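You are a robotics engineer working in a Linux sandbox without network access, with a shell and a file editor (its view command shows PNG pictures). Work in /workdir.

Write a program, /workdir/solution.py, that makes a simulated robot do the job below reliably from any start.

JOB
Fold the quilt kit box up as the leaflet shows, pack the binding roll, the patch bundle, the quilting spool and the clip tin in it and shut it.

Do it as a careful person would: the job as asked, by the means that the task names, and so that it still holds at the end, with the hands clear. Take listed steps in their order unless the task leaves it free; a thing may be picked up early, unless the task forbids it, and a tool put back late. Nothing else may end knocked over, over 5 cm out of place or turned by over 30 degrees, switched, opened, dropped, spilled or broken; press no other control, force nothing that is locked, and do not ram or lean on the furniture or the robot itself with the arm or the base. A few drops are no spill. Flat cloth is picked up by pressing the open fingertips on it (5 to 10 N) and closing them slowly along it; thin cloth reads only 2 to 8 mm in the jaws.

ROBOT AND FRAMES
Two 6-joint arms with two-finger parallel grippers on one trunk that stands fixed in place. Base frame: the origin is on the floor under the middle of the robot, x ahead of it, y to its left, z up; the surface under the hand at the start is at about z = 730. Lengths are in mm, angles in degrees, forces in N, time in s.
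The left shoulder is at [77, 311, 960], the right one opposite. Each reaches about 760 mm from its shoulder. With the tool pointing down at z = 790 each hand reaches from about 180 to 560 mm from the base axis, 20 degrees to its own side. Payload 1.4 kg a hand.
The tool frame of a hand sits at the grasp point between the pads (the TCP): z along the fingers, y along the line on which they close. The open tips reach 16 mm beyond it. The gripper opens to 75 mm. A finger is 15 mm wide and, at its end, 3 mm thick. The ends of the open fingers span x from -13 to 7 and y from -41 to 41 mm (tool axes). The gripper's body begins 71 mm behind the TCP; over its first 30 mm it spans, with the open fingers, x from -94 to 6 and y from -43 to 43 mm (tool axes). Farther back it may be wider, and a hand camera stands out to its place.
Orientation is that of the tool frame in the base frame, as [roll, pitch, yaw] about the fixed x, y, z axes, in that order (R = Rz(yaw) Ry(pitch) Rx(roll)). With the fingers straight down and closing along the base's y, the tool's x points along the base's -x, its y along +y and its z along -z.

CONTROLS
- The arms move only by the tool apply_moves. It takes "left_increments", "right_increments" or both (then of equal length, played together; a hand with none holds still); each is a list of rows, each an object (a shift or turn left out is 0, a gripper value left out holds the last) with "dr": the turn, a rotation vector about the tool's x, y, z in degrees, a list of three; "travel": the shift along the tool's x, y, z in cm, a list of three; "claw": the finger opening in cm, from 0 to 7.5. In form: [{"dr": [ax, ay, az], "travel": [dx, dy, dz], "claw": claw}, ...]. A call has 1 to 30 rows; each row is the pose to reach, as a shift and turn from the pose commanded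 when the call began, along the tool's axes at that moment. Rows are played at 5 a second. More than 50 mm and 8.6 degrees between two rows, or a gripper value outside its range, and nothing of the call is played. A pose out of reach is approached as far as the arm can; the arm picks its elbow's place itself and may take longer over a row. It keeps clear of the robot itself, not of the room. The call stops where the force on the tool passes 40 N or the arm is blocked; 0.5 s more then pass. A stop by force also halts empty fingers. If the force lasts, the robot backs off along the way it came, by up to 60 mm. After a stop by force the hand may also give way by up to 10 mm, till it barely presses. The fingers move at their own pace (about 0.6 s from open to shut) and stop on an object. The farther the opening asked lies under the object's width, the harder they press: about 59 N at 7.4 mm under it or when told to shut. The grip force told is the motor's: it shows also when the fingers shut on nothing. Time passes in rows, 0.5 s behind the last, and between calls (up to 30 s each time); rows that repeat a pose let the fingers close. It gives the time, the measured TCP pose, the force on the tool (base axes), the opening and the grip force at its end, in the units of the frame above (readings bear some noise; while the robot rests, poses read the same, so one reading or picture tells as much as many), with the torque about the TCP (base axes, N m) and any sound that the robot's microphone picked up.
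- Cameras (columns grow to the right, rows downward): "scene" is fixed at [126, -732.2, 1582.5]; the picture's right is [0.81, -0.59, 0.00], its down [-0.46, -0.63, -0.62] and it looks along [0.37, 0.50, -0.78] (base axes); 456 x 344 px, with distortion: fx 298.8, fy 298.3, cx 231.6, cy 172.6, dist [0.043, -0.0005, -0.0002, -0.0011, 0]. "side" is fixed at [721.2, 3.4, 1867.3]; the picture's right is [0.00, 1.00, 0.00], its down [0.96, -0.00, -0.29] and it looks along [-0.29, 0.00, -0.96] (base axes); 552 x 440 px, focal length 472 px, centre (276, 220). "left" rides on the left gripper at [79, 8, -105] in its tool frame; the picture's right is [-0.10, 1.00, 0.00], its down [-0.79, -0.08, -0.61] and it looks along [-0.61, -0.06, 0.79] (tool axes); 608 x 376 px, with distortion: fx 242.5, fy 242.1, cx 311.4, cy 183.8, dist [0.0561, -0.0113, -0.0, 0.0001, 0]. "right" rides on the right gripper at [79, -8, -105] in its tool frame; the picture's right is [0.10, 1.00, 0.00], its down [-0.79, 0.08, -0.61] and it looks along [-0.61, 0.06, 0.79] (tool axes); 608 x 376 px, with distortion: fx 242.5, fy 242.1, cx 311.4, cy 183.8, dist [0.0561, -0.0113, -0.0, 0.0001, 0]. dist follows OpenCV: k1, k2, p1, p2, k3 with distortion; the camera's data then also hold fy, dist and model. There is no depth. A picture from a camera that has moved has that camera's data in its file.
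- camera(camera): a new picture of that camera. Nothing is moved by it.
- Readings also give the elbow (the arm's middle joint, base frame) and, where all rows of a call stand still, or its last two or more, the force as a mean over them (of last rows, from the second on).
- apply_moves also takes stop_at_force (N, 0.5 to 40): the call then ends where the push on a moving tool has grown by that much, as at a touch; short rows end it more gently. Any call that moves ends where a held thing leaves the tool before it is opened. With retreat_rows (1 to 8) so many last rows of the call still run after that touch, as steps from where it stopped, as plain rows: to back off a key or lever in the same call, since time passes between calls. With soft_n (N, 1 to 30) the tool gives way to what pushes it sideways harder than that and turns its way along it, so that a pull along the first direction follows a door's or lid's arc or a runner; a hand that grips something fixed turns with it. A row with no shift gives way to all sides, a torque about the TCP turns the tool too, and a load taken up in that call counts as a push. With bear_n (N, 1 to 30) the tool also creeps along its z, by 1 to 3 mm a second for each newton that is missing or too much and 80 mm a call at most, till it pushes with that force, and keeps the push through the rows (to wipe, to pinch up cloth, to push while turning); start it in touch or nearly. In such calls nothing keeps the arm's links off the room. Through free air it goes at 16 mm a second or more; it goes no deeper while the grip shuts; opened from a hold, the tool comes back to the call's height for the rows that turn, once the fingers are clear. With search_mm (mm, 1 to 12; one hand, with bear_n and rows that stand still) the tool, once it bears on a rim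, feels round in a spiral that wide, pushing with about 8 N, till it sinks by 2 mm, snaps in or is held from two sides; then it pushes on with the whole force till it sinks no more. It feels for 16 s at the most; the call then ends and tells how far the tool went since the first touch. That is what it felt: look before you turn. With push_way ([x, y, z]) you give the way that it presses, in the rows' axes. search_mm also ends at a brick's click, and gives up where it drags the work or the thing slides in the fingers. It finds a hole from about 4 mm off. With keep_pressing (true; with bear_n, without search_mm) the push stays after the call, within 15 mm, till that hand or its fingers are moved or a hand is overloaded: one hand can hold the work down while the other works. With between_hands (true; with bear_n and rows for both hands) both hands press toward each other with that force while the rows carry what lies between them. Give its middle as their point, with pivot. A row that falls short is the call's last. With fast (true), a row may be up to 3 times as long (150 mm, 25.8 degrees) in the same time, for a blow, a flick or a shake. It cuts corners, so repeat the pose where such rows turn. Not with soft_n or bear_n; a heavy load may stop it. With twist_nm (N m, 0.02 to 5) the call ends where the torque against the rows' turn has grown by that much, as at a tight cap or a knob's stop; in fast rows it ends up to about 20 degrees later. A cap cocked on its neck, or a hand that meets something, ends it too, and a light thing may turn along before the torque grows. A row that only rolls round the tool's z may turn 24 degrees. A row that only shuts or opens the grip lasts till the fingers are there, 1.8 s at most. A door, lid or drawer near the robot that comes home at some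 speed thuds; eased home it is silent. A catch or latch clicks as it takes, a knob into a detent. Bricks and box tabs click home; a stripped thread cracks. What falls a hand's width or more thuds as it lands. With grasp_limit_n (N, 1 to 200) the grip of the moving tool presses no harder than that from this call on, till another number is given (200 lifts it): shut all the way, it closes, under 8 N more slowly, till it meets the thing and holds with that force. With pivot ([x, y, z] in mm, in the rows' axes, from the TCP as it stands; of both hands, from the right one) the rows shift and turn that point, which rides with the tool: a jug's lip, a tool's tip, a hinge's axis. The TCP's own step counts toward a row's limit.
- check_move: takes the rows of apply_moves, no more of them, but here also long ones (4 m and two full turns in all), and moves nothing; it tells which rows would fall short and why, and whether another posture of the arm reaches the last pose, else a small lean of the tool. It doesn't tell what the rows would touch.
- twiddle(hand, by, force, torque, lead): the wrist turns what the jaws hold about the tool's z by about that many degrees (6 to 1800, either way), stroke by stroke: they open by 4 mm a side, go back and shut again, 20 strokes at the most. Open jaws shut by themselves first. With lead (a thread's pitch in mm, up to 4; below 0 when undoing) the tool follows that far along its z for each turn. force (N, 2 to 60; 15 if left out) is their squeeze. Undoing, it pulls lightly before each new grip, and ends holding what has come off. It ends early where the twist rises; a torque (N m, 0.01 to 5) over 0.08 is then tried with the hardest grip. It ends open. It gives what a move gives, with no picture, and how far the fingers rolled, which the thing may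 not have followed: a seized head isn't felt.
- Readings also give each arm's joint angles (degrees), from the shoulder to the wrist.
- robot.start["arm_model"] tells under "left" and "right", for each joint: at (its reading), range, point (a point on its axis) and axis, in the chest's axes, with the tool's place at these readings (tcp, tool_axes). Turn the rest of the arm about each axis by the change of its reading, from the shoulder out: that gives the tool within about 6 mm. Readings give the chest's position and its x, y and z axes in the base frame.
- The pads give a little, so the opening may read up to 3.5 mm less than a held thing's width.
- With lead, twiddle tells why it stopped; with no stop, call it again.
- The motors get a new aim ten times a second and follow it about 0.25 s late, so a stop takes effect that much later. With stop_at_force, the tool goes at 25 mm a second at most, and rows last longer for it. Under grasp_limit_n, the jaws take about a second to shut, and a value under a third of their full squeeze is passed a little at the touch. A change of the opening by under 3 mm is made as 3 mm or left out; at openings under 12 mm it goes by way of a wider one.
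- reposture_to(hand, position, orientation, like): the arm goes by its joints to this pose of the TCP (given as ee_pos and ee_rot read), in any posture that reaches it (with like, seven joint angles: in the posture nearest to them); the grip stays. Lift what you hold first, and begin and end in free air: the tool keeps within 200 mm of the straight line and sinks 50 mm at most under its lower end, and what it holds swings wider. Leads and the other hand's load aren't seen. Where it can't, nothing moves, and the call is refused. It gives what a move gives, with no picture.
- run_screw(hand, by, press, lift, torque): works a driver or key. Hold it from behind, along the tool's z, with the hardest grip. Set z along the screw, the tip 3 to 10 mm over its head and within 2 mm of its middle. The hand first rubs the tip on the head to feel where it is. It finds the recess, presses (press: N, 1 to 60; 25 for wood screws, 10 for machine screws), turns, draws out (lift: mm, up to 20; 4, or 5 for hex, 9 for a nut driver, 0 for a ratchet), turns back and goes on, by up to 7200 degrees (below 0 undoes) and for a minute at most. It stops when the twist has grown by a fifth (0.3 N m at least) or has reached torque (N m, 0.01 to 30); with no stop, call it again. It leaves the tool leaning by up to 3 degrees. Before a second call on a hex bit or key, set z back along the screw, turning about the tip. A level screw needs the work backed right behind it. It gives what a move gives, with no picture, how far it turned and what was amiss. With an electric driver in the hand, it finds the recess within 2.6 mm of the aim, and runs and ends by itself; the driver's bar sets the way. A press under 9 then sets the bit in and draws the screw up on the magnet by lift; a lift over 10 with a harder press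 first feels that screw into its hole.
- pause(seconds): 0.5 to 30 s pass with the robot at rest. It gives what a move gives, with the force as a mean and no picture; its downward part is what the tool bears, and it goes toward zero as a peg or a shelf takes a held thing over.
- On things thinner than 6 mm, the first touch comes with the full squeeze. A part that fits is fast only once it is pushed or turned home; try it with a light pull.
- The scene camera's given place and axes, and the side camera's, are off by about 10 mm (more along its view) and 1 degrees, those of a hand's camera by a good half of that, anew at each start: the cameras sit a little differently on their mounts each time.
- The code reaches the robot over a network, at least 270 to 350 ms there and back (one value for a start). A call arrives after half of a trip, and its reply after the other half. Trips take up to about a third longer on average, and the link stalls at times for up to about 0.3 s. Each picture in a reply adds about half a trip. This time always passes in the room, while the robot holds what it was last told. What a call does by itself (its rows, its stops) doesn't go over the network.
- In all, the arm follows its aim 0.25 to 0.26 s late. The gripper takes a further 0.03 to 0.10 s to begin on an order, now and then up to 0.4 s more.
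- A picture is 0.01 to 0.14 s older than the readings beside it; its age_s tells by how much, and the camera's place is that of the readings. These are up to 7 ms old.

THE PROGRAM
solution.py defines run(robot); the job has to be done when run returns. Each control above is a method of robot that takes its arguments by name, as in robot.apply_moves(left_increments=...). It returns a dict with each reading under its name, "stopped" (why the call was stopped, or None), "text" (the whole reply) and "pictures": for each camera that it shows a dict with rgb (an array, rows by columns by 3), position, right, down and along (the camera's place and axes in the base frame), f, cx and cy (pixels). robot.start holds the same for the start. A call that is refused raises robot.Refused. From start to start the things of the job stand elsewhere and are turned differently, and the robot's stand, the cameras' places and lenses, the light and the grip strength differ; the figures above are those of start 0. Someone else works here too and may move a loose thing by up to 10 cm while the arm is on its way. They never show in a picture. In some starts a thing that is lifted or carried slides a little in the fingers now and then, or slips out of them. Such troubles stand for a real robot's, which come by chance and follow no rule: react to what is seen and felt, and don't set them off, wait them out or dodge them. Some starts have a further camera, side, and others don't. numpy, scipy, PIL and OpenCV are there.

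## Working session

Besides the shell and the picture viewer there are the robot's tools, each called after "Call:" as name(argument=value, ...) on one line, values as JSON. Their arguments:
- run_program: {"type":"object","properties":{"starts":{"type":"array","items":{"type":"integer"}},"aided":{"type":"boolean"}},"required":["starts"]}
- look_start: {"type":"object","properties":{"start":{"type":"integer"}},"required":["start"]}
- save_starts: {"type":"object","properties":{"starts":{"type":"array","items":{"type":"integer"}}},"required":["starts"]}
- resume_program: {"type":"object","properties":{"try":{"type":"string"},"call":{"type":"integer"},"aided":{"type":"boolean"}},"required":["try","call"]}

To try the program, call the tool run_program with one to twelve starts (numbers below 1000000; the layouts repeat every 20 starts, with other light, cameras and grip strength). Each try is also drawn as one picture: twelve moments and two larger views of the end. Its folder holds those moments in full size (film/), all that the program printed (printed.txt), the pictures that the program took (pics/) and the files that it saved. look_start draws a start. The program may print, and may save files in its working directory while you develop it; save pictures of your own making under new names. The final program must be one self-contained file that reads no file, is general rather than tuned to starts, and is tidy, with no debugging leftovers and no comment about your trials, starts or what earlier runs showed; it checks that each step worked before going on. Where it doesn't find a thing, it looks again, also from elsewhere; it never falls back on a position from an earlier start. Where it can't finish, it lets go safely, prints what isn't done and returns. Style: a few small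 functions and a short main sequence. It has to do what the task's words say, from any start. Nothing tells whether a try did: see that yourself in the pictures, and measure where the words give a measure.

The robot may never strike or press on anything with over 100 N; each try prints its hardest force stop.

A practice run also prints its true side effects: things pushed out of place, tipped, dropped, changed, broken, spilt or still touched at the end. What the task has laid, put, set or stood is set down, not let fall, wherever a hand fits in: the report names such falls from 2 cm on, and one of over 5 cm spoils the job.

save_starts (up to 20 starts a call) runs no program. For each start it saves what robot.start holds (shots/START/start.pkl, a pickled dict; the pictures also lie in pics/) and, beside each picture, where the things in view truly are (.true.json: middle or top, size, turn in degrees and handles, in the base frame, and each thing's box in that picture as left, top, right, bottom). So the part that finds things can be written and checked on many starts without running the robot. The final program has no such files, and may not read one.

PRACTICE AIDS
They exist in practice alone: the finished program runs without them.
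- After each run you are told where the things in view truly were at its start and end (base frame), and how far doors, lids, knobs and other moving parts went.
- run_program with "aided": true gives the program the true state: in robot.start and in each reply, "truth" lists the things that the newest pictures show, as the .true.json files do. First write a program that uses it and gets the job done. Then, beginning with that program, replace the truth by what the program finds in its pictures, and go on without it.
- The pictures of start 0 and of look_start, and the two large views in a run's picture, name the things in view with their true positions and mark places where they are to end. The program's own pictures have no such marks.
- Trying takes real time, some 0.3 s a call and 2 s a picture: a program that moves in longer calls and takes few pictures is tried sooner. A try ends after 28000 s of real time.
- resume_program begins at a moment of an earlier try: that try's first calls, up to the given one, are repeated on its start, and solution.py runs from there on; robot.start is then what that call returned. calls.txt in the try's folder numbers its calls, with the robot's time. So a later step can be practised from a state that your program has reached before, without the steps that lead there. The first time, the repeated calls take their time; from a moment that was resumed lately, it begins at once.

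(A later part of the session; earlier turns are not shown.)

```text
truly, at the start (base frame, mm): quilt kit box middle [467.0, -165.0, 731.0], turned 171.0 degrees; binding roll middle [611.0, 184.0, 753.0], turned 73.0 degrees; quilt kit box inside top [467.0, -167.0, 733.0], turned 171.0 degrees; patch bundle middle [511.0, 281.0, 749.0], turned 77.0 degrees; quilting spool middle [606.0, 261.0, 755.0], turned 73.0 degrees; clip tin middle [512.0, 208.0, 747.0], turned 70.0 degrees; quilt kit box right front ear middle [367.0, -39.0, 731.0], turned to -0.0 degrees (shut 90.0, open 0.0); quilt kit box right side middle [350.0, -147.0, 731.0], turned to 0.0 degrees (shut 90.0, open 0.0); quilt kit box front wall middle [484.0, -57.0, 731.0], turned to -0.0 degrees (shut 90.0, open 0.0); quilt kit box wall top middle [488.0, -29.0, 731.0], turned to -0.0 degrees (shut 90.0, open 0.0); quilt kit box inner wall middle [493.0, -2.0, 731.0], turned to -0.0 degrees (shut 90.0, open 0.0); quilt kit box right back ear middle [333.0, -255.0, 731.0], turned to 0.0 degrees (shut 90.0, open 0.0); quilt kit box back wall middle [450.0, -273.0, 731.0], turned to -0.0 degrees (shut 90.0, open 0.0); quilt kit box left front ear middle [601.0, -75.0, 731.0], turned to -0.0 degrees (shut 90.0, open 0.0); quilt kit box left side middle [584.0, -184.0, 731.0], turned to 0.0 degrees (shut 90.0, open 0.0); quilt kit box right lid wing middle [327.0, -363.0, 731.0], turned to 0.0 degrees (shut 90.0, open 0.0)
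truly, at the end (base frame, mm): quilt kit box middle [360.0, -108.0, 731.0], turned 178.0 degrees; binding roll middle [325.0, -145.0, 748.0], turned 25.0 degrees; quilt kit box inside top [360.0, -109.0, 733.0], turned 178.0 degrees; patch bundle middle [400.0, -90.0, 744.0], turned -93.0 degrees; quilting spool middle [395.0, -140.0, 750.0], turned 32.0 degrees; clip tin middle [324.0, -75.0, 742.0], turned -2.0 degrees; quilt kit box lid middle [360.0, -115.0, 781.0], turned to 92.5 degrees (shut 90.0, open 0.0); quilt kit box back wall middle [356.0, -193.0, 757.0], turned to 87.6 degrees (shut 90.0, open 0.0); quilt kit box left back ear middle [422.0, -191.0, 757.0], turned to 90.7 degrees (shut 90.0, open 0.0); quilt kit box right back ear middle [291.0, -185.0, 757.0], turned to 90.8 degrees (shut 90.0, open 0.0); quilt kit box left lid wing middle [449.0, -115.0, 762.0], turned to 89.9 degrees (shut 90.0, open 0.0); quilt kit box right lid wing middle [271.0, -108.0, 762.0], turned to 89.8 degrees (shut 90.0, open 0.0); quilt kit box left side middle [454.0, -112.0, 757.0], turned to 89.2 degrees (shut 90.0, open 0.0); quilt kit box right side middle [266.0, -104.0, 757.0], turned to 89.5 degrees (shut 90.0, open 0.0); quilt kit box wall top middle [363.0, -27.0, 782.0], turned to 82.7 degrees (shut 90.0, open 0.0); quilt kit box lid flap middle [363.0, -35.0, 760.0], turned to 87.2 degrees (shut 90.0, open 0.0)
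truly, parts that move: quilt kit box right front ear turns from 90 (shut) to 0 (open) degrees: -0 at the start, -35.5 to 167.2 on the way, 89.6 at the end; quilt kit box right side turns from 90 (shut) to 0 (open) degrees: 0 at the start, 0 to 149.9 on the way, 89.5 at the end; quilt kit box front wall turns from 90 (shut) to 0 (open) degrees: -0 at the start, -0.1 to 90.6 on the way, 89.5 at the end; quilt kit box wall top turns from 90 (shut) to 0 (open) degrees: -0 at the start, -0.2 to 89.7 on the way, 82.7 at the end; quilt kit box inner wall turns from 90 (shut) to 0 (open) degrees: -0 at the start, -0 to 130.1 on the way, 96.4 at the end; quilt kit box right back ear turns from 90 (shut) to 0 (open) degrees: 0 at the start, -36 to 172 on the way, 90.8 at the end; quilt kit box back wall turns from 90 (shut) to 0 (open) degrees: -0 at the start, -1 to 90.6 on the way, 87.6 at the end; quilt kit box left front ear turns from 90 (shut) to 0 (open) degrees: -0 at the start, -44.2 to 154.1 on the way, 89.6 at the end
The box is folded, packed and shut.

start 5175: the program ran to its end; ended at 1585 s after 840 calls; force stops 1, the hardest at 40 N; side effects: none; picture: runs/136_start5175/film.png
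truly, at the start (base frame, mm): quilt kit box middle [430.0, -160.0, 731.0], turned 176.0 degrees; binding roll middle [426.0, 141.0, 753.0], turned -14.0 degrees; quilt kit box inside top [430.0, -161.0, 733.0], turned 176.0 degrees; patch bundle middle [518.0, 245.0, 749.0], turned -10.0 degrees; quilting spool middle [502.0, 149.0, 755.0], turned -14.0 degrees; clip tin middle [445.0, 241.0, 747.0], turned -17.0 degrees; quilt kit box right front ear middle [318.0, -42.0, 731.0], turned to -0.0 degrees (shut 90.0, open 0.0); quilt kit box right side middle [311.0, -152.0, 731.0], turned to 0.0 degrees (shut 90.0, open 0.0); quilt kit box front wall middle [437.0, -51.0, 731.0], turned to -0.0 degrees (shut 90.0, open 0.0); quilt kit box wall top middle [438.0, -22.0, 731.0], turned to -0.0 degrees (shut 90.0, open 0.0); quilt kit box inner wall middle [440.0, 6.0, 731.0], turned to -0.0 degrees (shut 90.0, open 0.0); quilt kit box right back ear middle [304.0, -261.0, 731.0], turned to 0.0 degrees (shut 90.0, open 0.0); parts board middle [472.0, 193.0, 734.0], turned -14.0 degrees; quilt kit box back wall middle [423.0, -269.0, 731.0], turned to -0.0 degrees (shut 90.0, open 0.0); quilt kit box left front ear middle [555.0, -57.0, 731.0], turned to -0.0 degrees (shut 90.0, open 0.0); quilt kit box left side middle [548.0, -167.0, 731.0], turned to 0.0 degrees (shut 90.0, open 0.0)
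truly, at the end (base frame, mm): quilt kit box middle [371.0, -114.0, 731.0], turned 180.0 degrees; binding roll middle [334.0, -147.0, 748.0], turned -41.0 degrees; quilt kit box inside top [371.0, -116.0, 733.0], turned 180.0 degrees; patch bundle middle [408.0, -87.0, 744.0], turned -90.0 degrees; quilting spool middle [406.0, -152.0, 750.0], turned -47.0 degrees; clip tin middle [332.0, -90.0, 742.0], turned 179.0 degrees; quilt kit box lid middle [371.0, -121.0, 781.0], turned to 91.8 degrees (shut 90.0, open 0.0); quilt kit box back wall middle [371.0, -199.0, 757.0], turned to 88.6 degrees (shut 90.0, open 0.0); quilt kit box right back ear middle [305.0, -191.0, 757.0], turned to 96.5 degrees (shut 90.0, open 0.0); quilt kit box left back ear middle [437.0, -193.0, 757.0], turned to 95.9 degrees (shut 90.0, open 0.0); quilt kit box right lid wing middle [282.0, -117.0, 762.0], turned to 90.3 degrees (shut 90.0, open 0.0); quilt kit box left lid wing middle [460.0, -118.0, 762.0], turned to 89.4 degrees (shut 90.0, open 0.0); quilt kit box right side middle [277.0, -114.0, 757.0], turned to 89.3 degrees (shut 90.0, open 0.0); quilt kit box left side middle [465.0, -115.0, 757.0], turned to 89.3 degrees (shut 90.0, open 0.0); quilt kit box wall top middle [372.0, -33.0, 782.0], turned to 80.7 degrees (shut 90.0, open 0.0); quilt kit box lid flap middle [372.0, -41.0, 760.0], turned to 88.1 degrees (shut 90.0, open 0.0)
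truly, parts that move: quilt kit box right front ear turns from 90 (shut) to 0 (open) degrees: -0 at the start, -34.5 to 171.1 on the way, 89.6 at the end; quilt kit box right side turns from 90 (shut) to 0 (open) degrees: 0 at the start, 0 to 149.6 on the way, 89.3 at the end; quilt kit box front wall turns from 90 (shut) to 0 (open) degrees: -0 at the start, -0.2 to 90.7 on the way, 89.5 at the end; quilt kit box wall top turns from 90 (shut) to 0 (open) degrees: -0 at the start, -0.1 to 89.8 on the way, 80.7 at the end; quilt kit box inner wall turns from 90 (shut) to 0 (open) degrees: -0 at the start, -0 to 127.3 on the way, 98.4 at the end; quilt kit box right back ear turns from 90 (shut) to 0 (open) degrees: 0 at the start, -35 to 172 on the way, 96.5 at the end; quilt kit box back wall turns from 90 (shut) to 0 (open) degrees: -0 at the start, -0.3 to 90.7 on the way, 88.6 at the end; quilt kit box left front ear turns from 90 (shut) to 0 (open) degrees: -0 at the start, -41.1 to 172 on the way, 89.6 at the end
The box is folded, packed and shut.

start 5197: the program ran to its end; ended at 1493 s after 731 calls; force stops 0; side effects: none; picture: runs/136_start5197/film.png
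truly, at the start (base frame, mm): quilt kit box middle [397.0, -224.0, 731.0], turned 143.0 degrees; binding roll middle [422.0, 139.0, 753.0], turned -15.0 degrees; quilt kit box inside top [396.0, -226.0, 733.0], turned 143.0 degrees; patch bundle middle [516.0, 242.0, 749.0], turned -11.0 degrees; quilting spool middle [498.0, 147.0, 755.0], turned -15.0 degrees; clip tin middle [442.0, 239.0, 747.0], turned -18.0 degrees; quilt kit box right front ear middle [369.0, -65.0, 731.0], turned to -0.0 degrees (shut 90.0, open 0.0); quilt kit box right side middle [302.0, -153.0, 731.0], turned to 0.0 degrees (shut 90.0, open 0.0); parts board middle [469.0, 191.0, 734.0], turned -15.0 degrees; quilt kit box front wall middle [463.0, -137.0, 731.0], turned to -0.0 degrees (shut 90.0, open 0.0); quilt kit box wall top middle [480.0, -114.0, 731.0], turned to -0.0 degrees (shut 90.0, open 0.0); quilt kit box inner wall middle [497.0, -92.0, 731.0], turned to -0.0 degrees (shut 90.0, open 0.0); quilt kit box right back ear middle [237.0, -239.0, 731.0], turned to 0.0 degrees (shut 90.0, open 0.0); quilt kit box back wall middle [331.0, -311.0, 731.0], turned to -0.0 degrees (shut 90.0, open 0.0); quilt kit box left front ear middle [558.0, -208.0, 731.0], turned to -0.0 degrees (shut 90.0, open 0.0); quilt kit box left side middle [491.0, -296.0, 731.0], turned to 0.0 degrees (shut 90.0, open 0.0)
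truly, at the end (base frame, mm): quilt kit box middle [372.0, -120.0, 731.0], turned 178.0 degrees; binding roll middle [333.0, -158.0, 748.0], turned -44.0 degrees; quilt kit box inside top [372.0, -122.0, 733.0], turned 178.0 degrees; patch bundle middle [411.0, -97.0, 744.0], turned -90.0 degrees; quilting spool middle [401.0, -162.0, 750.0], turned -52.0 degrees; clip tin middle [334.0, -100.0, 742.0], turned 179.0 degrees; quilt kit box lid middle [372.0, -127.0, 780.0], turned to 92.9 degrees (shut 90.0, open 0.0); quilt kit box back wall middle [369.0, -205.0, 757.0], turned to 87.9 degrees (shut 90.0, open 0.0); quilt kit box left back ear middle [435.0, -202.0, 757.0], turned to 92.8 degrees (shut 90.0, open 0.0); quilt kit box right back ear middle [304.0, -198.0, 757.0], turned to 92.6 degrees (shut 90.0, open 0.0); quilt kit box left lid wing middle [460.0, -127.0, 761.0], turned to 90.3 degrees (shut 90.0, open 0.0); quilt kit box right lid wing middle [282.0, -122.0, 761.0], turned to 89.5 degrees (shut 90.0, open 0.0); quilt kit box left side middle [465.0, -123.0, 757.0], turned to 89.9 degrees (shut 90.0, open 0.0); quilt kit box right side middle [278.0, -118.0, 757.0], turned to 89.3 degrees (shut 90.0, open 0.0); quilt kit box wall top middle [374.0, -39.0, 782.0], turned to 83.2 degrees (shut 90.0, open 0.0); quilt kit box lid flap middle [374.0, -48.0, 759.0], turned to 86.9 degrees (shut 90.0, open 0.0)
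truly, parts that move: quilt kit box right front ear turns from 90 (shut) to 0 (open) degrees: -0 at the start, -36.2 to 170.8 on the way, 89.6 at the end; quilt kit box right side turns from 90 (shut) to 0 (open) degrees: 0 at the start, 0 to 150 on the way, 89.3 at the end; quilt kit box front wall turns from 90 (shut) to 0 (open) degrees: -0 at the start, -0.1 to 90.6 on the way, 89.5 at the end; quilt kit box wall top turns from 90 (shut) to 0 (open) degrees: -0 at the start, -0.3 to 90 on the way, 83.2 at the end; quilt kit box inner wall turns from 90 (shut) to 0 (open) degrees: -0 at the start, -0 to 126.3 on the way, 95.9 at the end; quilt kit box right back ear turns from 90 (shut) to 0 (open) degrees: 0 at the start, -36.7 to 172 on the way, 92.6 at the end; quilt kit box back wall turns from 90 (shut) to 0 (open) degrees: -0 at the start, -0.8 to 90.6 on the way, 87.9 at the end; quilt kit box left front ear turns from 90 (shut) to 0 (open) degrees: -0 at the start, -41.8 to 172 on the way, 89.6 at the end
The box is folded, packed and shut.

start 5218: the program ran to its end; ended at 1464 s after 734 calls; force stops 0; side effects: none; picture: runs/136_start5218/film.png
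truly, at the start (base frame, mm): quilt kit box middle [443.0, -172.0, 731.0], turned 166.0 degrees; binding roll middle [469.0, 133.0, 753.0], turned 5.0 degrees; quilt kit box inside top [443.0, -173.0, 733.0], turned 166.0 degrees; patch bundle middle [522.0, 262.0, 749.0], turned 9.0 degrees; quilting spool middle [539.0, 166.0, 755.0], turned 5.0 degrees; clip tin middle [454.0, 234.0, 747.0], turned 2.0 degrees; quilt kit box right side middle [328.0, -142.0, 731.0], turned to 0.0 degrees (shut 90.0, open 0.0); quilt kit box right front ear middle [356.0, -36.0, 731.0], turned to -0.0 degrees (shut 90.0, open 0.0); quilt kit box right back ear middle [302.0, -248.0, 731.0], turned to 0.0 degrees (shut 90.0, open 0.0); parts board middle [496.0, 198.0, 734.0], turned 5.0 degrees; quilt kit box front wall middle [470.0, -66.0, 731.0], turned to -0.0 degrees (shut 90.0, open 0.0); quilt kit box wall top middle [477.0, -38.0, 731.0], turned to -0.0 degrees (shut 90.0, open 0.0); quilt kit box back wall middle [416.0, -278.0, 731.0], turned to -0.0 degrees (shut 90.0, open 0.0); quilt kit box inner wall middle [484.0, -11.0, 731.0], turned to -0.0 degrees (shut 90.0, open 0.0); quilt kit box right lid wing middle [285.0, -355.0, 731.0], turned to 0.0 degrees (shut 90.0, open 0.0); quilt kit box left side middle [558.0, -201.0, 731.0], turned to 0.0 degrees (shut 90.0, open 0.0)
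truly, at the end (base frame, mm): quilt kit box middle [366.0, -131.0, 731.0], turned 178.0 degrees; binding roll middle [327.0, -167.0, 748.0], turned -32.0 degrees; quilt kit box inside top [366.0, -132.0, 733.0], turned 178.0 degrees; patch bundle middle [402.0, -107.0, 744.0], turned -91.0 degrees; quilting spool middle [400.0, -167.0, 750.0], turned -20.0 degrees; clip tin middle [330.0, -107.0, 742.0], turned -2.0 degrees; quilt kit box lid middle [366.0, -137.0, 780.0], turned to 93.3 degrees (shut 90.0, open 0.0); quilt kit box back wall middle [363.0, -216.0, 757.0], turned to 88.0 degrees (shut 90.0, open 0.0); quilt kit box right back ear middle [298.0, -208.0, 757.0], turned to 93.3 degrees (shut 90.0, open 0.0); quilt kit box left back ear middle [429.0, -212.0, 757.0], turned to 92.7 degrees (shut 90.0, open 0.0); quilt kit box right lid wing middle [278.0, -132.0, 760.0], turned to 93.1 degrees (shut 90.0, open 0.0); quilt kit box left lid wing middle [455.0, -137.0, 760.0], turned to 89.2 degrees (shut 90.0, open 0.0); quilt kit box right side middle [272.0, -128.0, 757.0], turned to 89.5 degrees (shut 90.0, open 0.0); quilt kit box left side middle [459.0, -133.0, 757.0], turned to 89.8 degrees (shut 90.0, open 0.0); quilt kit box wall top middle [368.0, -50.0, 782.0], turned to 81.7 degrees (shut 90.0, open 0.0); quilt kit box lid flap middle [368.0, -58.0, 757.0], turned to 86.6 degrees (shut 90.0, open 0.0)
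truly, parts that move: quilt kit box right side turns from 90 (shut) to 0 (open) degrees: 0 at the start, 0 to 149.9 on the way, 89.5 at the end; quilt kit box right front ear turns from 90 (shut) to 0 (open) degrees: -0 at the start, -35.5 to 170.8 on the way, 89.6 at the end; quilt kit box right back ear turns from 90 (shut) to 0 (open) degrees: 0 at the start, -36 to 172 on the way, 93.3 at the end; quilt kit box front wall turns from 90 (shut) to 0 (open) degrees: -0 at the start, -0.1 to 90.6 on the way, 89.5 at the end; quilt kit box wall top turns from 90 (shut) to 0 (open) degrees: -0 at the start, -0.2 to 89.4 on the way, 81.7 at the end; quilt kit box back wall turns from 90 (shut) to 0 (open) degrees: -0 at the start, -1.7 to 90.6 on the way, 88 at the end; quilt kit box inner wall turns from 90 (shut) to 0 (open) degrees: -0 at the start, -0 to 128.3 on the way, 97.4 at the end; quilt kit box right lid wing turns from 90 (shut) to 0 (open) degrees: 0 at the start, 0 to 155.7 on the way, 93.1 at the end
The box is folded, packed and shut.
```

```bash
cd /workdir && cp solution.py final_136.py && rm -rf src_136 && cp -r src src_136 && for d in runs/136_*; do echo $d $(cat $d/printed.txt); done
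```

```text
runs/136_start4106 The box is folded, packed and shut.
runs/136_start5006 The box is folded, packed and shut.
runs/136_start5020 The box is folded, packed and shut.
runs/136_start5043 The box is folded, packed and shut.
runs/136_start5067 The box is folded, packed and shut.
runs/136_start5089 The box is folded, packed and shut.
runs/136_start5112 The box is folded, packed and shut.
runs/136_start5133 The box is folded, packed and shut.
runs/136_start5154 The box is folded, packed and shut.
runs/136_start5175 The box is folded, packed and shut.
runs/136_start5197 The box is folded, packed and shut.
runs/136_start5218 The box is folded, packed and shut.
```

View /workdir/runs/136_start5175/film.png

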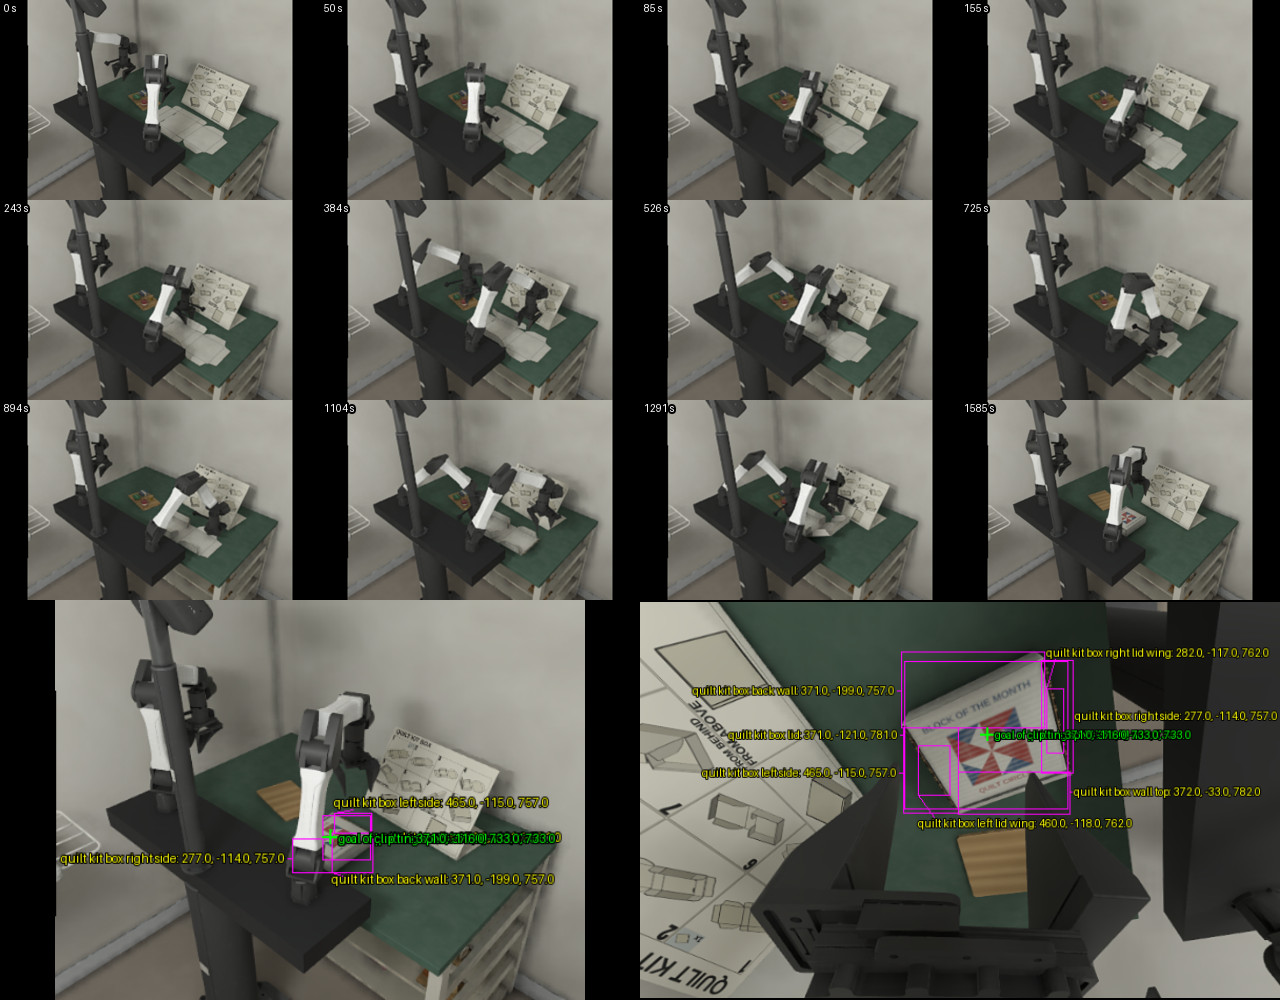

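View /workdir/runs/136_start5043/film.png

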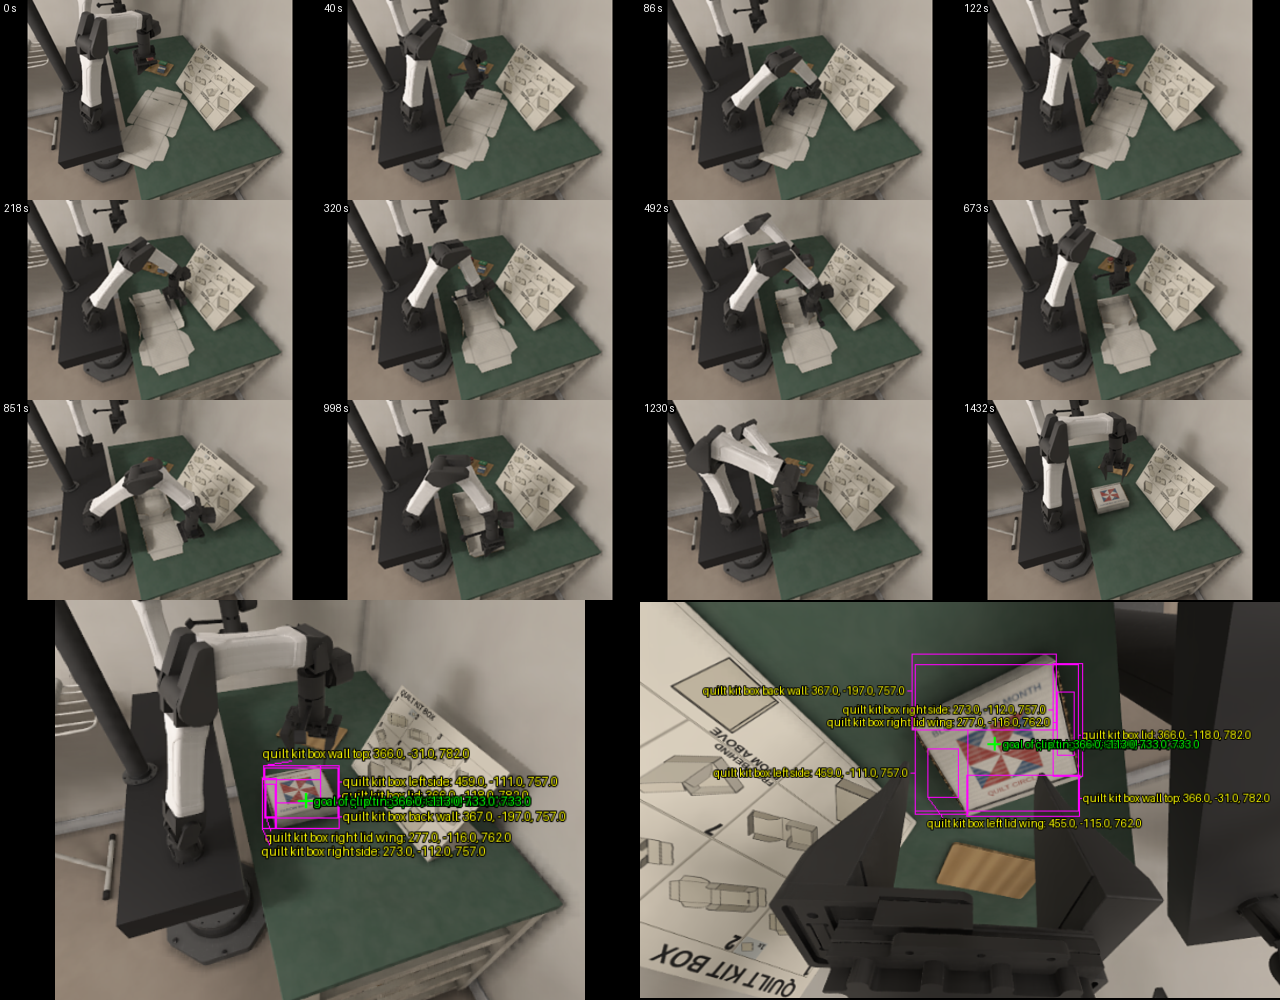

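Call:
run_program(starts=[6001,6022,6044,6065,6088,6110,6131,6156,6179,6186])

```text
start 6001: the program ran to its end; ended at 1551 s after 773 calls; force stops 0; side effects: none; picture: runs/137_start6001/film.png
truly, at the start (base frame, mm): quilt kit box middle [365.0, -74.0, 731.0], turned -171.0 degrees; binding roll middle [280.0, 193.0, 753.0], turned -12.0 degrees; quilt kit box inside top [365.0, -75.0, 733.0], turned -171.0 degrees; patch bundle middle [368.0, 301.0, 749.0], turned -8.0 degrees; quilting spool middle [356.0, 205.0, 755.0], turned -12.0 degrees; clip tin middle [295.0, 294.0, 747.0], turned -15.0 degrees; quilt kit box right front ear middle [230.0, 15.0, 731.0], turned to -0.0 degrees (shut 90.0, open 0.0); parts board middle [324.0, 247.0, 734.0], turned -12.0 degrees; quilt kit box front wall middle [347.0, 34.0, 731.0], turned to -0.0 degrees (shut 90.0, open 0.0); quilt kit box wall top middle [342.0, 62.0, 731.0], turned to -0.0 degrees (shut 90.0, open 0.0); quilt kit box right side middle [248.0, -93.0, 731.0], turned to 0.0 degrees (shut 90.0, open 0.0); quilt kit box inner wall middle [338.0, 90.0, 731.0], turned to -0.0 degrees (shut 90.0, open 0.0); quilt kit box right back ear middle [266.0, -200.0, 731.0], turned to 0.0 degrees (shut 90.0, open 0.0); quilt kit box left front ear middle [464.0, 54.0, 731.0], turned to -0.0 degrees (shut 90.0, open 0.0); quilt kit box back wall middle [383.0, -181.0, 731.0], turned to -0.0 degrees (shut 90.0, open 0.0); quilt kit box left side middle [482.0, -54.0, 731.0], turned to 0.0 degrees (shut 90.0, open 0.0)
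truly, at the end (base frame, mm): quilt kit box middle [365.0, -111.0, 731.0], turned 178.0 degrees; binding roll middle [323.0, -146.0, 748.0], turned -36.0 degrees; quilt kit box inside top [365.0, -112.0, 733.0], turned 178.0 degrees; patch bundle middle [404.0, -86.0, 744.0], turned -91.0 degrees; quilting spool middle [399.0, -152.0, 750.0], turned -49.0 degrees; clip tin middle [325.0, -86.0, 742.0], turned 178.0 degrees; quilt kit box lid middle [365.0, -118.0, 780.0], turned to 93.4 degrees (shut 90.0, open 0.0); quilt kit box back wall middle [363.0, -196.0, 757.0], turned to 87.5 degrees (shut 90.0, open 0.0); quilt kit box right back ear middle [297.0, -190.0, 757.0], turned to 89.4 degrees (shut 90.0, open 0.0); quilt kit box left back ear middle [428.0, -193.0, 757.0], turned to 89.4 degrees (shut 90.0, open 0.0); quilt kit box right lid wing middle [276.0, -112.0, 761.0], turned to 89.1 degrees (shut 90.0, open 0.0); quilt kit box left lid wing middle [454.0, -117.0, 761.0], turned to 89.4 degrees (shut 90.0, open 0.0); quilt kit box right side middle [271.0, -108.0, 757.0], turned to 89.7 degrees (shut 90.0, open 0.0); quilt kit box left side middle [459.0, -113.0, 757.0], turned to 89.4 degrees (shut 90.0, open 0.0); quilt kit box wall top middle [367.0, -30.0, 782.0], turned to 85.1 degrees (shut 90.0, open 0.0); parts board middle [324.0, 247.0, 734.0], turned -12.0 degrees
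truly, parts that move: quilt kit box right front ear turns from 90 (shut) to 0 (open) degrees: -0 at the start, -33.4 to 168.9 on the way, 89.6 at the end; quilt kit box front wall turns from 90 (shut) to 0 (open) degrees: -0 at the start, -0.1 to 90.9 on the way, 89.4 at the end; quilt kit box wall top turns from 90 (shut) to 0 (open) degrees: -0 at the start, -0.3 to 88.2 on the way, 85.1 at the end; quilt kit box right side turns from 90 (shut) to 0 (open) degrees: 0 at the start, 0 to 149.4 on the way, 89.7 at the end; quilt kit box inner wall turns from 90 (shut) to 0 (open) degrees: -0 at the start, -0 to 133.1 on the way, 94.1 at the end; quilt kit box right back ear turns from 90 (shut) to 0 (open) degrees: 0 at the start, -33.9 to 172 on the way, 89.4 at the end; quilt kit box left front ear turns from 90 (shut) to 0 (open) degrees: -0 at the start, -41.4 to 172 on the way, 89.6 at the end; quilt kit box back wall turns from 90 (shut) to 0 (open) degrees: -0 at the start, -2.2 to 90.6 on the way, 87.5 at the end
The box is folded, packed and shut.

start 6022: the program ran to its end; ended at 1486 s after 751 calls; force stops 0; side effects: none; picture: runs/137_start6022/film.png
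truly, at the start (base frame, mm): quilt kit box middle [454.0, -306.0, 731.0], turned -174.0 degrees; binding roll middle [410.0, 123.0, 753.0], turned -115.0 degrees; quilt kit box inside top [454.0, -308.0, 733.0], turned -174.0 degrees; patch bundle middle [496.0, 13.0, 749.0], turned -111.0 degrees; quilting spool middle [404.0, 46.0, 755.0], turned -115.0 degrees; clip tin middle [505.0, 86.0, 747.0], turned -118.0 degrees; quilt kit box right front ear middle [324.0, -210.0, 731.0], turned to -0.0 degrees (shut 90.0, open 0.0); quilt kit box front wall middle [442.0, -198.0, 731.0], turned to -0.0 degrees (shut 90.0, open 0.0); quilt kit box wall top middle [439.0, -169.0, 731.0], turned to -0.0 degrees (shut 90.0, open 0.0); quilt kit box inner wall middle [436.0, -142.0, 731.0], turned to -0.0 degrees (shut 90.0, open 0.0); quilt kit box right side middle [336.0, -319.0, 731.0], turned to 0.0 degrees (shut 90.0, open 0.0); quilt kit box left front ear middle [560.0, -184.0, 731.0], turned to -0.0 degrees (shut 90.0, open 0.0); quilt kit box right back ear middle [347.0, -427.0, 731.0], turned to 0.0 degrees (shut 90.0, open 0.0); quilt kit box back wall middle [465.0, -415.0, 731.0], turned to -0.0 degrees (shut 90.0, open 0.0); quilt kit box left side middle [572.0, -294.0, 731.0], turned to 0.0 degrees (shut 90.0, open 0.0); parts board middle [453.0, 68.0, 734.0], turned -115.0 degrees
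truly, at the end (base frame, mm): quilt kit box middle [357.0, -139.0, 731.0], turned 179.0 degrees; binding roll middle [316.0, -173.0, 748.0], turned -139.0 degrees; quilt kit box inside top [357.0, -141.0, 733.0], turned 179.0 degrees; patch bundle middle [398.0, -110.0, 744.0], turned 179.0 degrees; quilting spool middle [393.0, -175.0, 750.0], turned -117.0 degrees; clip tin middle [318.0, -111.0, 742.0], turned 179.0 degrees; quilt kit box lid middle [357.0, -146.0, 780.0], turned to 93.0 degrees (shut 90.0, open 0.0); quilt kit box back wall middle [355.0, -224.0, 757.0], turned to 87.8 degrees (shut 90.0, open 0.0); quilt kit box left back ear middle [421.0, -220.0, 757.0], turned to 91.9 degrees (shut 90.0, open 0.0); quilt kit box right back ear middle [290.0, -218.0, 757.0], turned to 92.0 degrees (shut 90.0, open 0.0); quilt kit box left lid wing middle [446.0, -144.0, 761.0], turned to 89.3 degrees (shut 90.0, open 0.0); quilt kit box right lid wing middle [267.0, -142.0, 761.0], turned to 89.2 degrees (shut 90.0, open 0.0); quilt kit box left side middle [450.0, -141.0, 757.0], turned to 89.3 degrees (shut 90.0, open 0.0); quilt kit box right side middle [263.0, -138.0, 757.0], turned to 89.6 degrees (shut 90.0, open 0.0); quilt kit box wall top middle [358.0, -58.0, 782.0], turned to 84.2 degrees (shut 90.0, open 0.0); quilt kit box lid flap middle [358.0, -66.0, 759.0], turned to 86.8 degrees (shut 90.0, open 0.0)
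truly, parts that move: quilt kit box right front ear turns from 90 (shut) to 0 (open) degrees: -0 at the start, -36.3 to 169.1 on the way, 89.6 at the end; quilt kit box front wall turns from 90 (shut) to 0 (open) degrees: -0 at the start, -0.1 to 90.6 on the way, 89.5 at the end; quilt kit box wall top turns from 90 (shut) to 0 (open) degrees: -0 at the start, -0.2 to 90 on the way, 84.2 at the end; quilt kit box inner wall turns from 90 (shut) to 0 (open) degrees: -0 at the start, -0 to 128.5 on the way, 95 at the end; quilt kit box right side turns from 90 (shut) to 0 (open) degrees: 0 at the start, 0 to 150 on the way, 89.6 at the end; quilt kit box left front ear turns from 90 (shut) to 0 (open) degrees: -0 at the start, -40.2 to 161.9 on the way, 89.6 at the end; quilt kit box right back ear turns from 90 (shut) to 0 (open) degrees: 0 at the start, -36.7 to 172 on the way, 92 at the end; quilt kit box back wall turns from 90 (shut) to 0 (open) degrees: -0 at the start, -0.4 to 90.6 on the way, 87.8 at the end
The box is folded, packed and shut.

start 6044: the program ran to its end; ended at 1545 s after 816 calls; force stops 0; side effects: none; picture: runs/137_start6044/film.png
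truly, at the start (base frame, mm): quilt kit box middle [360.0, -199.0, 731.0], turned 173.0 degrees; binding roll middle [342.0, 88.0, 753.0], turned 45.0 degrees; quilt kit box inside top [360.0, -200.0, 733.0], turned 173.0 degrees; patch bundle middle [300.0, 221.0, 749.0], turned 49.0 degrees; quilting spool middle [374.0, 158.0, 755.0], turned 45.0 degrees; clip tin middle [266.0, 157.0, 747.0], turned 42.0 degrees; parts board middle [321.0, 155.0, 734.0], turned 45.0 degrees; quilt kit box right side middle [242.0, -184.0, 731.0], turned to 0.0 degrees (shut 90.0, open 0.0); quilt kit box right front ear middle [256.0, -75.0, 731.0], turned to -0.0 degrees (shut 90.0, open 0.0); quilt kit box front wall middle [373.0, -90.0, 731.0], turned to -0.0 degrees (shut 90.0, open 0.0); quilt kit box inner wall middle [380.0, -34.0, 731.0], turned to -0.0 degrees (shut 90.0, open 0.0); quilt kit box wall top middle [377.0, -62.0, 731.0], turned to -0.0 degrees (shut 90.0, open 0.0); quilt kit box right back ear middle [230.0, -292.0, 731.0], turned to 0.0 degrees (shut 90.0, open 0.0); quilt kit box back wall middle [347.0, -307.0, 731.0], turned to -0.0 degrees (shut 90.0, open 0.0); quilt kit box left side middle [478.0, -213.0, 731.0], turned to 0.0 degrees (shut 90.0, open 0.0); quilt kit box left front ear middle [491.0, -104.0, 731.0], turned to -0.0 degrees (shut 90.0, open 0.0)
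truly, at the end (base frame, mm): quilt kit box middle [366.0, -107.0, 731.0], turned 179.0 degrees; binding roll middle [327.0, -146.0, 748.0], turned 20.0 degrees; quilt kit box inside top [366.0, -108.0, 733.0], turned 179.0 degrees; patch bundle middle [404.0, -82.0, 744.0], turned -90.0 degrees; quilting spool middle [401.0, -143.0, 750.0], turned 11.0 degrees; clip tin middle [328.0, -79.0, 742.0], turned -1.0 degrees; quilt kit box lid middle [366.0, -113.0, 780.0], turned to 93.0 degrees (shut 90.0, open 0.0); quilt kit box back wall middle [364.0, -192.0, 757.0], turned to 88.1 degrees (shut 90.0, open 0.0); quilt kit box right back ear middle [299.0, -184.0, 757.0], turned to 93.9 degrees (shut 90.0, open 0.0); quilt kit box left back ear middle [430.0, -187.0, 757.0], turned to 94.0 degrees (shut 90.0, open 0.0); quilt kit box right lid wing middle [277.0, -108.0, 760.0], turned to 89.3 degrees (shut 90.0, open 0.0); quilt kit box left lid wing middle [455.0, -112.0, 760.0], turned to 89.4 degrees (shut 90.0, open 0.0); quilt kit box right side middle [273.0, -105.0, 757.0], turned to 89.6 degrees (shut 90.0, open 0.0); quilt kit box left side middle [460.0, -109.0, 757.0], turned to 89.7 degrees (shut 90.0, open 0.0); quilt kit box wall top middle [368.0, -26.0, 782.0], turned to 81.2 degrees (shut 90.0, open 0.0); quilt kit box lid flap middle [368.0, -34.0, 758.0], turned to 86.8 degrees (shut 90.0, open 0.0)
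truly, parts that move: quilt kit box right side turns from 90 (shut) to 0 (open) degrees: 0 at the start, 0 to 149.4 on the way, 89.6 at the end; quilt kit box right front ear turns from 90 (shut) to 0 (open) degrees: -0 at the start, -33.5 to 169.7 on the way, 89.6 at the end; quilt kit box front wall turns from 90 (shut) to 0 (open) degrees: -0 at the start, -0.1 to 90.6 on the way, 89.5 at the end; quilt kit box inner wall turns from 90 (shut) to 0 (open) degrees: -0 at the start, -0 to 128.5 on the way, 97.9 at the end; quilt kit box wall top turns from 90 (shut) to 0 (open) degrees: -0 at the start, -0.3 to 89.9 on the way, 81.2 at the end; quilt kit box right back ear turns from 90 (shut) to 0 (open) degrees: 0 at the start, -34 to 172 on the way, 93.9 at the end; quilt kit box back wall turns from 90 (shut) to 0 (open) degrees: -0 at the start, -0.3 to 90.8 on the way, 88.1 at the end; quilt kit box left side turns from 90 (shut) to 0 (open) degrees: 0 at the start, 0 to 151.2 on the way, 89.7 at the end
The box is folded, packed and shut.

start 6065: the program ran to its end; ended at 1453 s after 735 calls; force stops 0; side effects: none; picture: runs/137_start6065/film.png
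truly, at the start (base frame, mm): quilt kit box middle [393.0, -274.0, 731.0], turned 164.0 degrees; binding roll middle [449.0, 57.0, 753.0], turned 119.0 degrees; quilt kit box inside top [392.0, -276.0, 733.0], turned 164.0 degrees; patch bundle middle [310.0, 54.0, 749.0], turned 123.0 degrees; quilting spool middle [391.0, 108.0, 755.0], turned 119.0 degrees; clip tin middle [362.0, 3.0, 747.0], turned 116.0 degrees; quilt kit box right front ear middle [308.0, -137.0, 731.0], turned to -0.0 degrees (shut 90.0, open 0.0); quilt kit box right side middle [279.0, -242.0, 731.0], turned to 0.0 degrees (shut 90.0, open 0.0); quilt kit box front wall middle [422.0, -169.0, 731.0], turned to -0.0 degrees (shut 90.0, open 0.0); quilt kit box wall top middle [430.0, -142.0, 731.0], turned to -0.0 degrees (shut 90.0, open 0.0); quilt kit box inner wall middle [437.0, -115.0, 731.0], turned to -0.0 degrees (shut 90.0, open 0.0); quilt kit box right back ear middle [250.0, -347.0, 731.0], turned to 0.0 degrees (shut 90.0, open 0.0); quilt kit box back wall middle [363.0, -380.0, 731.0], turned to -0.0 degrees (shut 90.0, open 0.0); parts board middle [379.0, 56.0, 734.0], turned 119.0 degrees; quilt kit box left front ear middle [537.0, -200.0, 731.0], turned to -0.0 degrees (shut 90.0, open 0.0); quilt kit box left side middle [507.0, -306.0, 731.0], turned to 0.0 degrees (shut 90.0, open 0.0)
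truly, at the end (base frame, mm): quilt kit box middle [354.0, -158.0, 731.0], turned 177.0 degrees; binding roll middle [317.0, -193.0, 748.0], turned 77.0 degrees; quilt kit box inside top [354.0, -159.0, 733.0], turned 177.0 degrees; patch bundle middle [394.0, -135.0, 744.0], turned 88.0 degrees; quilting spool middle [392.0, -202.0, 750.0], turned 87.0 degrees; clip tin middle [314.0, -130.0, 742.0], turned -2.0 degrees; quilt kit box lid middle [354.0, -164.0, 780.0], turned to 93.2 degrees (shut 90.0, open 0.0); quilt kit box back wall middle [351.0, -243.0, 757.0], turned to 88.0 degrees (shut 90.0, open 0.0); quilt kit box left back ear middle [416.0, -240.0, 757.0], turned to 92.9 degrees (shut 90.0, open 0.0); quilt kit box right back ear middle [285.0, -234.0, 757.0], turned to 93.0 degrees (shut 90.0, open 0.0); quilt kit box left lid wing middle [443.0, -166.0, 760.0], turned to 90.3 degrees (shut 90.0, open 0.0); quilt kit box right lid wing middle [265.0, -157.0, 760.0], turned to 89.7 degrees (shut 90.0, open 0.0); quilt kit box left side middle [448.0, -162.0, 757.0], turned to 89.4 degrees (shut 90.0, open 0.0); quilt kit box right side middle [261.0, -153.0, 757.0], turned to 89.8 degrees (shut 90.0, open 0.0); quilt kit box wall top middle [358.0, -77.0, 782.0], turned to 87.3 degrees (shut 90.0, open 0.0); quilt kit box lid flap middle [358.0, -85.0, 757.0], turned to 86.6 degrees (shut 90.0, open 0.0)
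truly, parts that move: quilt kit box right front ear turns from 90 (shut) to 0 (open) degrees: -0 at the start, -34.2 to 170.2 on the way, 89.6 at the end; quilt kit box right side turns from 90 (shut) to 0 (open) degrees: 0 at the start, 0 to 149.5 on the way, 89.8 at the end; quilt kit box front wall turns from 90 (shut) to 0 (open) degrees: -0 at the start, -0.1 to 90.6 on the way, 89.4 at the end; quilt kit box wall top turns from 90 (shut) to 0 (open) degrees: -0 at the start, -0.2 to 90 on the way, 87.3 at the end; quilt kit box inner wall turns from 90 (shut) to 0 (open) degrees: -0 at the start, -0 to 127.8 on the way, 91.9 at the end; quilt kit box right back ear turns from 90 (shut) to 0 (open) degrees: 0 at the start, -34.7 to 172 on the way, 93 at the end; quilt kit box back wall turns from 90 (shut) to 0 (open) degrees: -0 at the start, -0.7 to 90.6 on the way, 88 at the end; quilt kit box left front ear turns from 90 (shut) to 0 (open) degrees: -0 at the start, -42.8 to 172 on the way, 89.6 at the end
The box is folded, packed and shut.

start 6088: the program ran to its end; ended at 1534 s after 802 calls; force stops 0; side effects: none; picture: runs/137_start6088/film.png
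truly, at the start (base frame, mm): quilt kit box middle [470.0, -60.0, 731.0], turned 167.0 degrees; binding roll middle [412.0, 268.0, 753.0], turned -42.0 degrees; quilt kit box inside top [469.0, -61.0, 733.0], turned 167.0 degrees; patch bundle middle [543.0, 318.0, 749.0], turned -38.0 degrees; quilting spool middle [484.0, 240.0, 755.0], turned -42.0 degrees; clip tin middle [476.0, 348.0, 747.0], turned -45.0 degrees; quilt kit box right side middle [354.0, -33.0, 731.0], turned to 0.0 degrees (shut 90.0, open 0.0); quilt kit box right back ear middle [330.0, -139.0, 731.0], turned to 0.0 degrees (shut 90.0, open 0.0); quilt kit box right front ear middle [379.0, 74.0, 731.0], turned to -0.0 degrees (shut 90.0, open 0.0); quilt kit box back wall middle [445.0, -166.0, 731.0], turned to -0.0 degrees (shut 90.0, open 0.0); quilt kit box right lid wing middle [315.0, -246.0, 731.0], turned to 0.0 degrees (shut 90.0, open 0.0); quilt kit box front wall middle [494.0, 47.0, 731.0], turned to -0.0 degrees (shut 90.0, open 0.0); quilt kit box lid middle [422.0, -267.0, 731.0], turned to 0.0 degrees (shut 90.0, open 0.0); quilt kit box wall top middle [501.0, 75.0, 731.0], turned to -0.0 degrees (shut 90.0, open 0.0); quilt kit box inner wall middle [507.0, 102.0, 731.0], turned to -0.0 degrees (shut 90.0, open 0.0); quilt kit box left side middle [585.0, -86.0, 731.0], turned to 0.0 degrees (shut 90.0, open 0.0)
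truly, at the end (base frame, mm): quilt kit box middle [365.0, -107.0, 731.0], turned 179.0 degrees; binding roll middle [327.0, -146.0, 748.0], turned -79.0 degrees; quilt kit box inside top [365.0, -109.0, 733.0], turned 179.0 degrees; patch bundle middle [405.0, -79.0, 744.0], turned -91.0 degrees; quilting spool middle [400.0, -142.0, 750.0], turned -78.0 degrees; clip tin middle [327.0, -83.0, 742.0], turned 179.0 degrees; quilt kit box lid middle [365.0, -115.0, 779.0], turned to 94.0 degrees (shut 90.0, open 0.0); quilt kit box back wall middle [363.0, -193.0, 757.0], turned to 87.6 degrees (shut 90.0, open 0.0); quilt kit box right back ear middle [298.0, -187.0, 757.0], turned to 89.9 degrees (shut 90.0, open 0.0); quilt kit box left back ear middle [429.0, -189.0, 757.0], turned to 89.9 degrees (shut 90.0, open 0.0); quilt kit box right lid wing middle [275.0, -110.0, 760.0], turned to 89.4 degrees (shut 90.0, open 0.0); quilt kit box left lid wing middle [454.0, -113.0, 760.0], turned to 90.3 degrees (shut 90.0, open 0.0); quilt kit box right side middle [271.0, -106.0, 757.0], turned to 89.7 degrees (shut 90.0, open 0.0); quilt kit box left side middle [458.0, -109.0, 757.0], turned to 89.5 degrees (shut 90.0, open 0.0); quilt kit box wall top middle [366.0, -26.0, 782.0], turned to 83.7 degrees (shut 90.0, open 0.0); quilt kit box lid flap middle [366.0, -35.0, 756.0], turned to 85.8 degrees (shut 90.0, open 0.0)
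truly, parts that move: quilt kit box right side turns from 90 (shut) to 0 (open) degrees: 0 at the start, 0 to 149.6 on the way, 89.7 at the end; quilt kit box right back ear turns from 90 (shut) to 0 (open) degrees: 0 at the start, -35.1 to 172 on the way, 89.9 at the end; quilt kit box right front ear turns from 90 (shut) to 0 (open) degrees: -0 at the start, -34.6 to 169.6 on the way, 89.6 at the end; quilt kit box back wall turns from 90 (shut) to 0 (open) degrees: -0 at the start, -0.3 to 90.6 on the way, 87.6 at the end; quilt kit box right lid wing turns from 90 (shut) to 0 (open) degrees: 0 at the start, 0 to 151 on the way, 89.4 at the end; quilt kit box front wall turns from 90 (shut) to 0 (open) degrees: -0 at the start, -0.2 to 90.6 on the way, 89.5 at the end; quilt kit box lid turns from 90 (shut) to 0 (open) degrees: 0 at the start, -2.6 to 94 on the way, 94 at the end; quilt kit box wall top turns from 90 (shut) to 0 (open) degrees: -0 at the start, -0.2 to 89.9 on the way, 83.7 at the end
The box is folded, packed and shut.

start 6110: the program ran to its end; ended at 1611 s after 802 calls; force stops 0; side effects: none; picture: runs/137_start6110/film.png
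truly, at the start (base frame, mm): quilt kit box middle [486.0, -195.0, 731.0], turned -180.0 degrees; binding roll middle [595.0, 198.0, 753.0], turned 142.0 degrees; quilt kit box inside top [486.0, -196.0, 733.0], turned -180.0 degrees; patch bundle middle [468.0, 139.0, 749.0], turned 146.0 degrees; quilting spool middle [522.0, 220.0, 755.0], turned 142.0 degrees; clip tin middle [537.0, 113.0, 747.0], turned 139.0 degrees; quilt kit box right front ear middle [367.0, -85.0, 731.0], turned to -0.0 degrees (shut 90.0, open 0.0); quilt kit box right side middle [367.0, -195.0, 731.0], turned to 0.0 degrees (shut 90.0, open 0.0); quilt kit box front wall middle [486.0, -85.0, 731.0], turned to -0.0 degrees (shut 90.0, open 0.0); quilt kit box right back ear middle [368.0, -304.0, 731.0], turned to 0.0 degrees (shut 90.0, open 0.0); quilt kit box wall top middle [486.0, -57.0, 731.0], turned to -0.0 degrees (shut 90.0, open 0.0); quilt kit box inner wall middle [485.0, -29.0, 731.0], turned to -0.0 degrees (shut 90.0, open 0.0); quilt kit box back wall middle [486.0, -304.0, 731.0], turned to -0.0 degrees (shut 90.0, open 0.0); quilt kit box right lid wing middle [378.0, -412.0, 731.0], turned to 0.0 degrees (shut 90.0, open 0.0); quilt kit box left front ear middle [604.0, -84.0, 731.0], turned to -0.0 degrees (shut 90.0, open 0.0); quilt kit box left side middle [605.0, -194.0, 731.0], turned to 0.0 degrees (shut 90.0, open 0.0)
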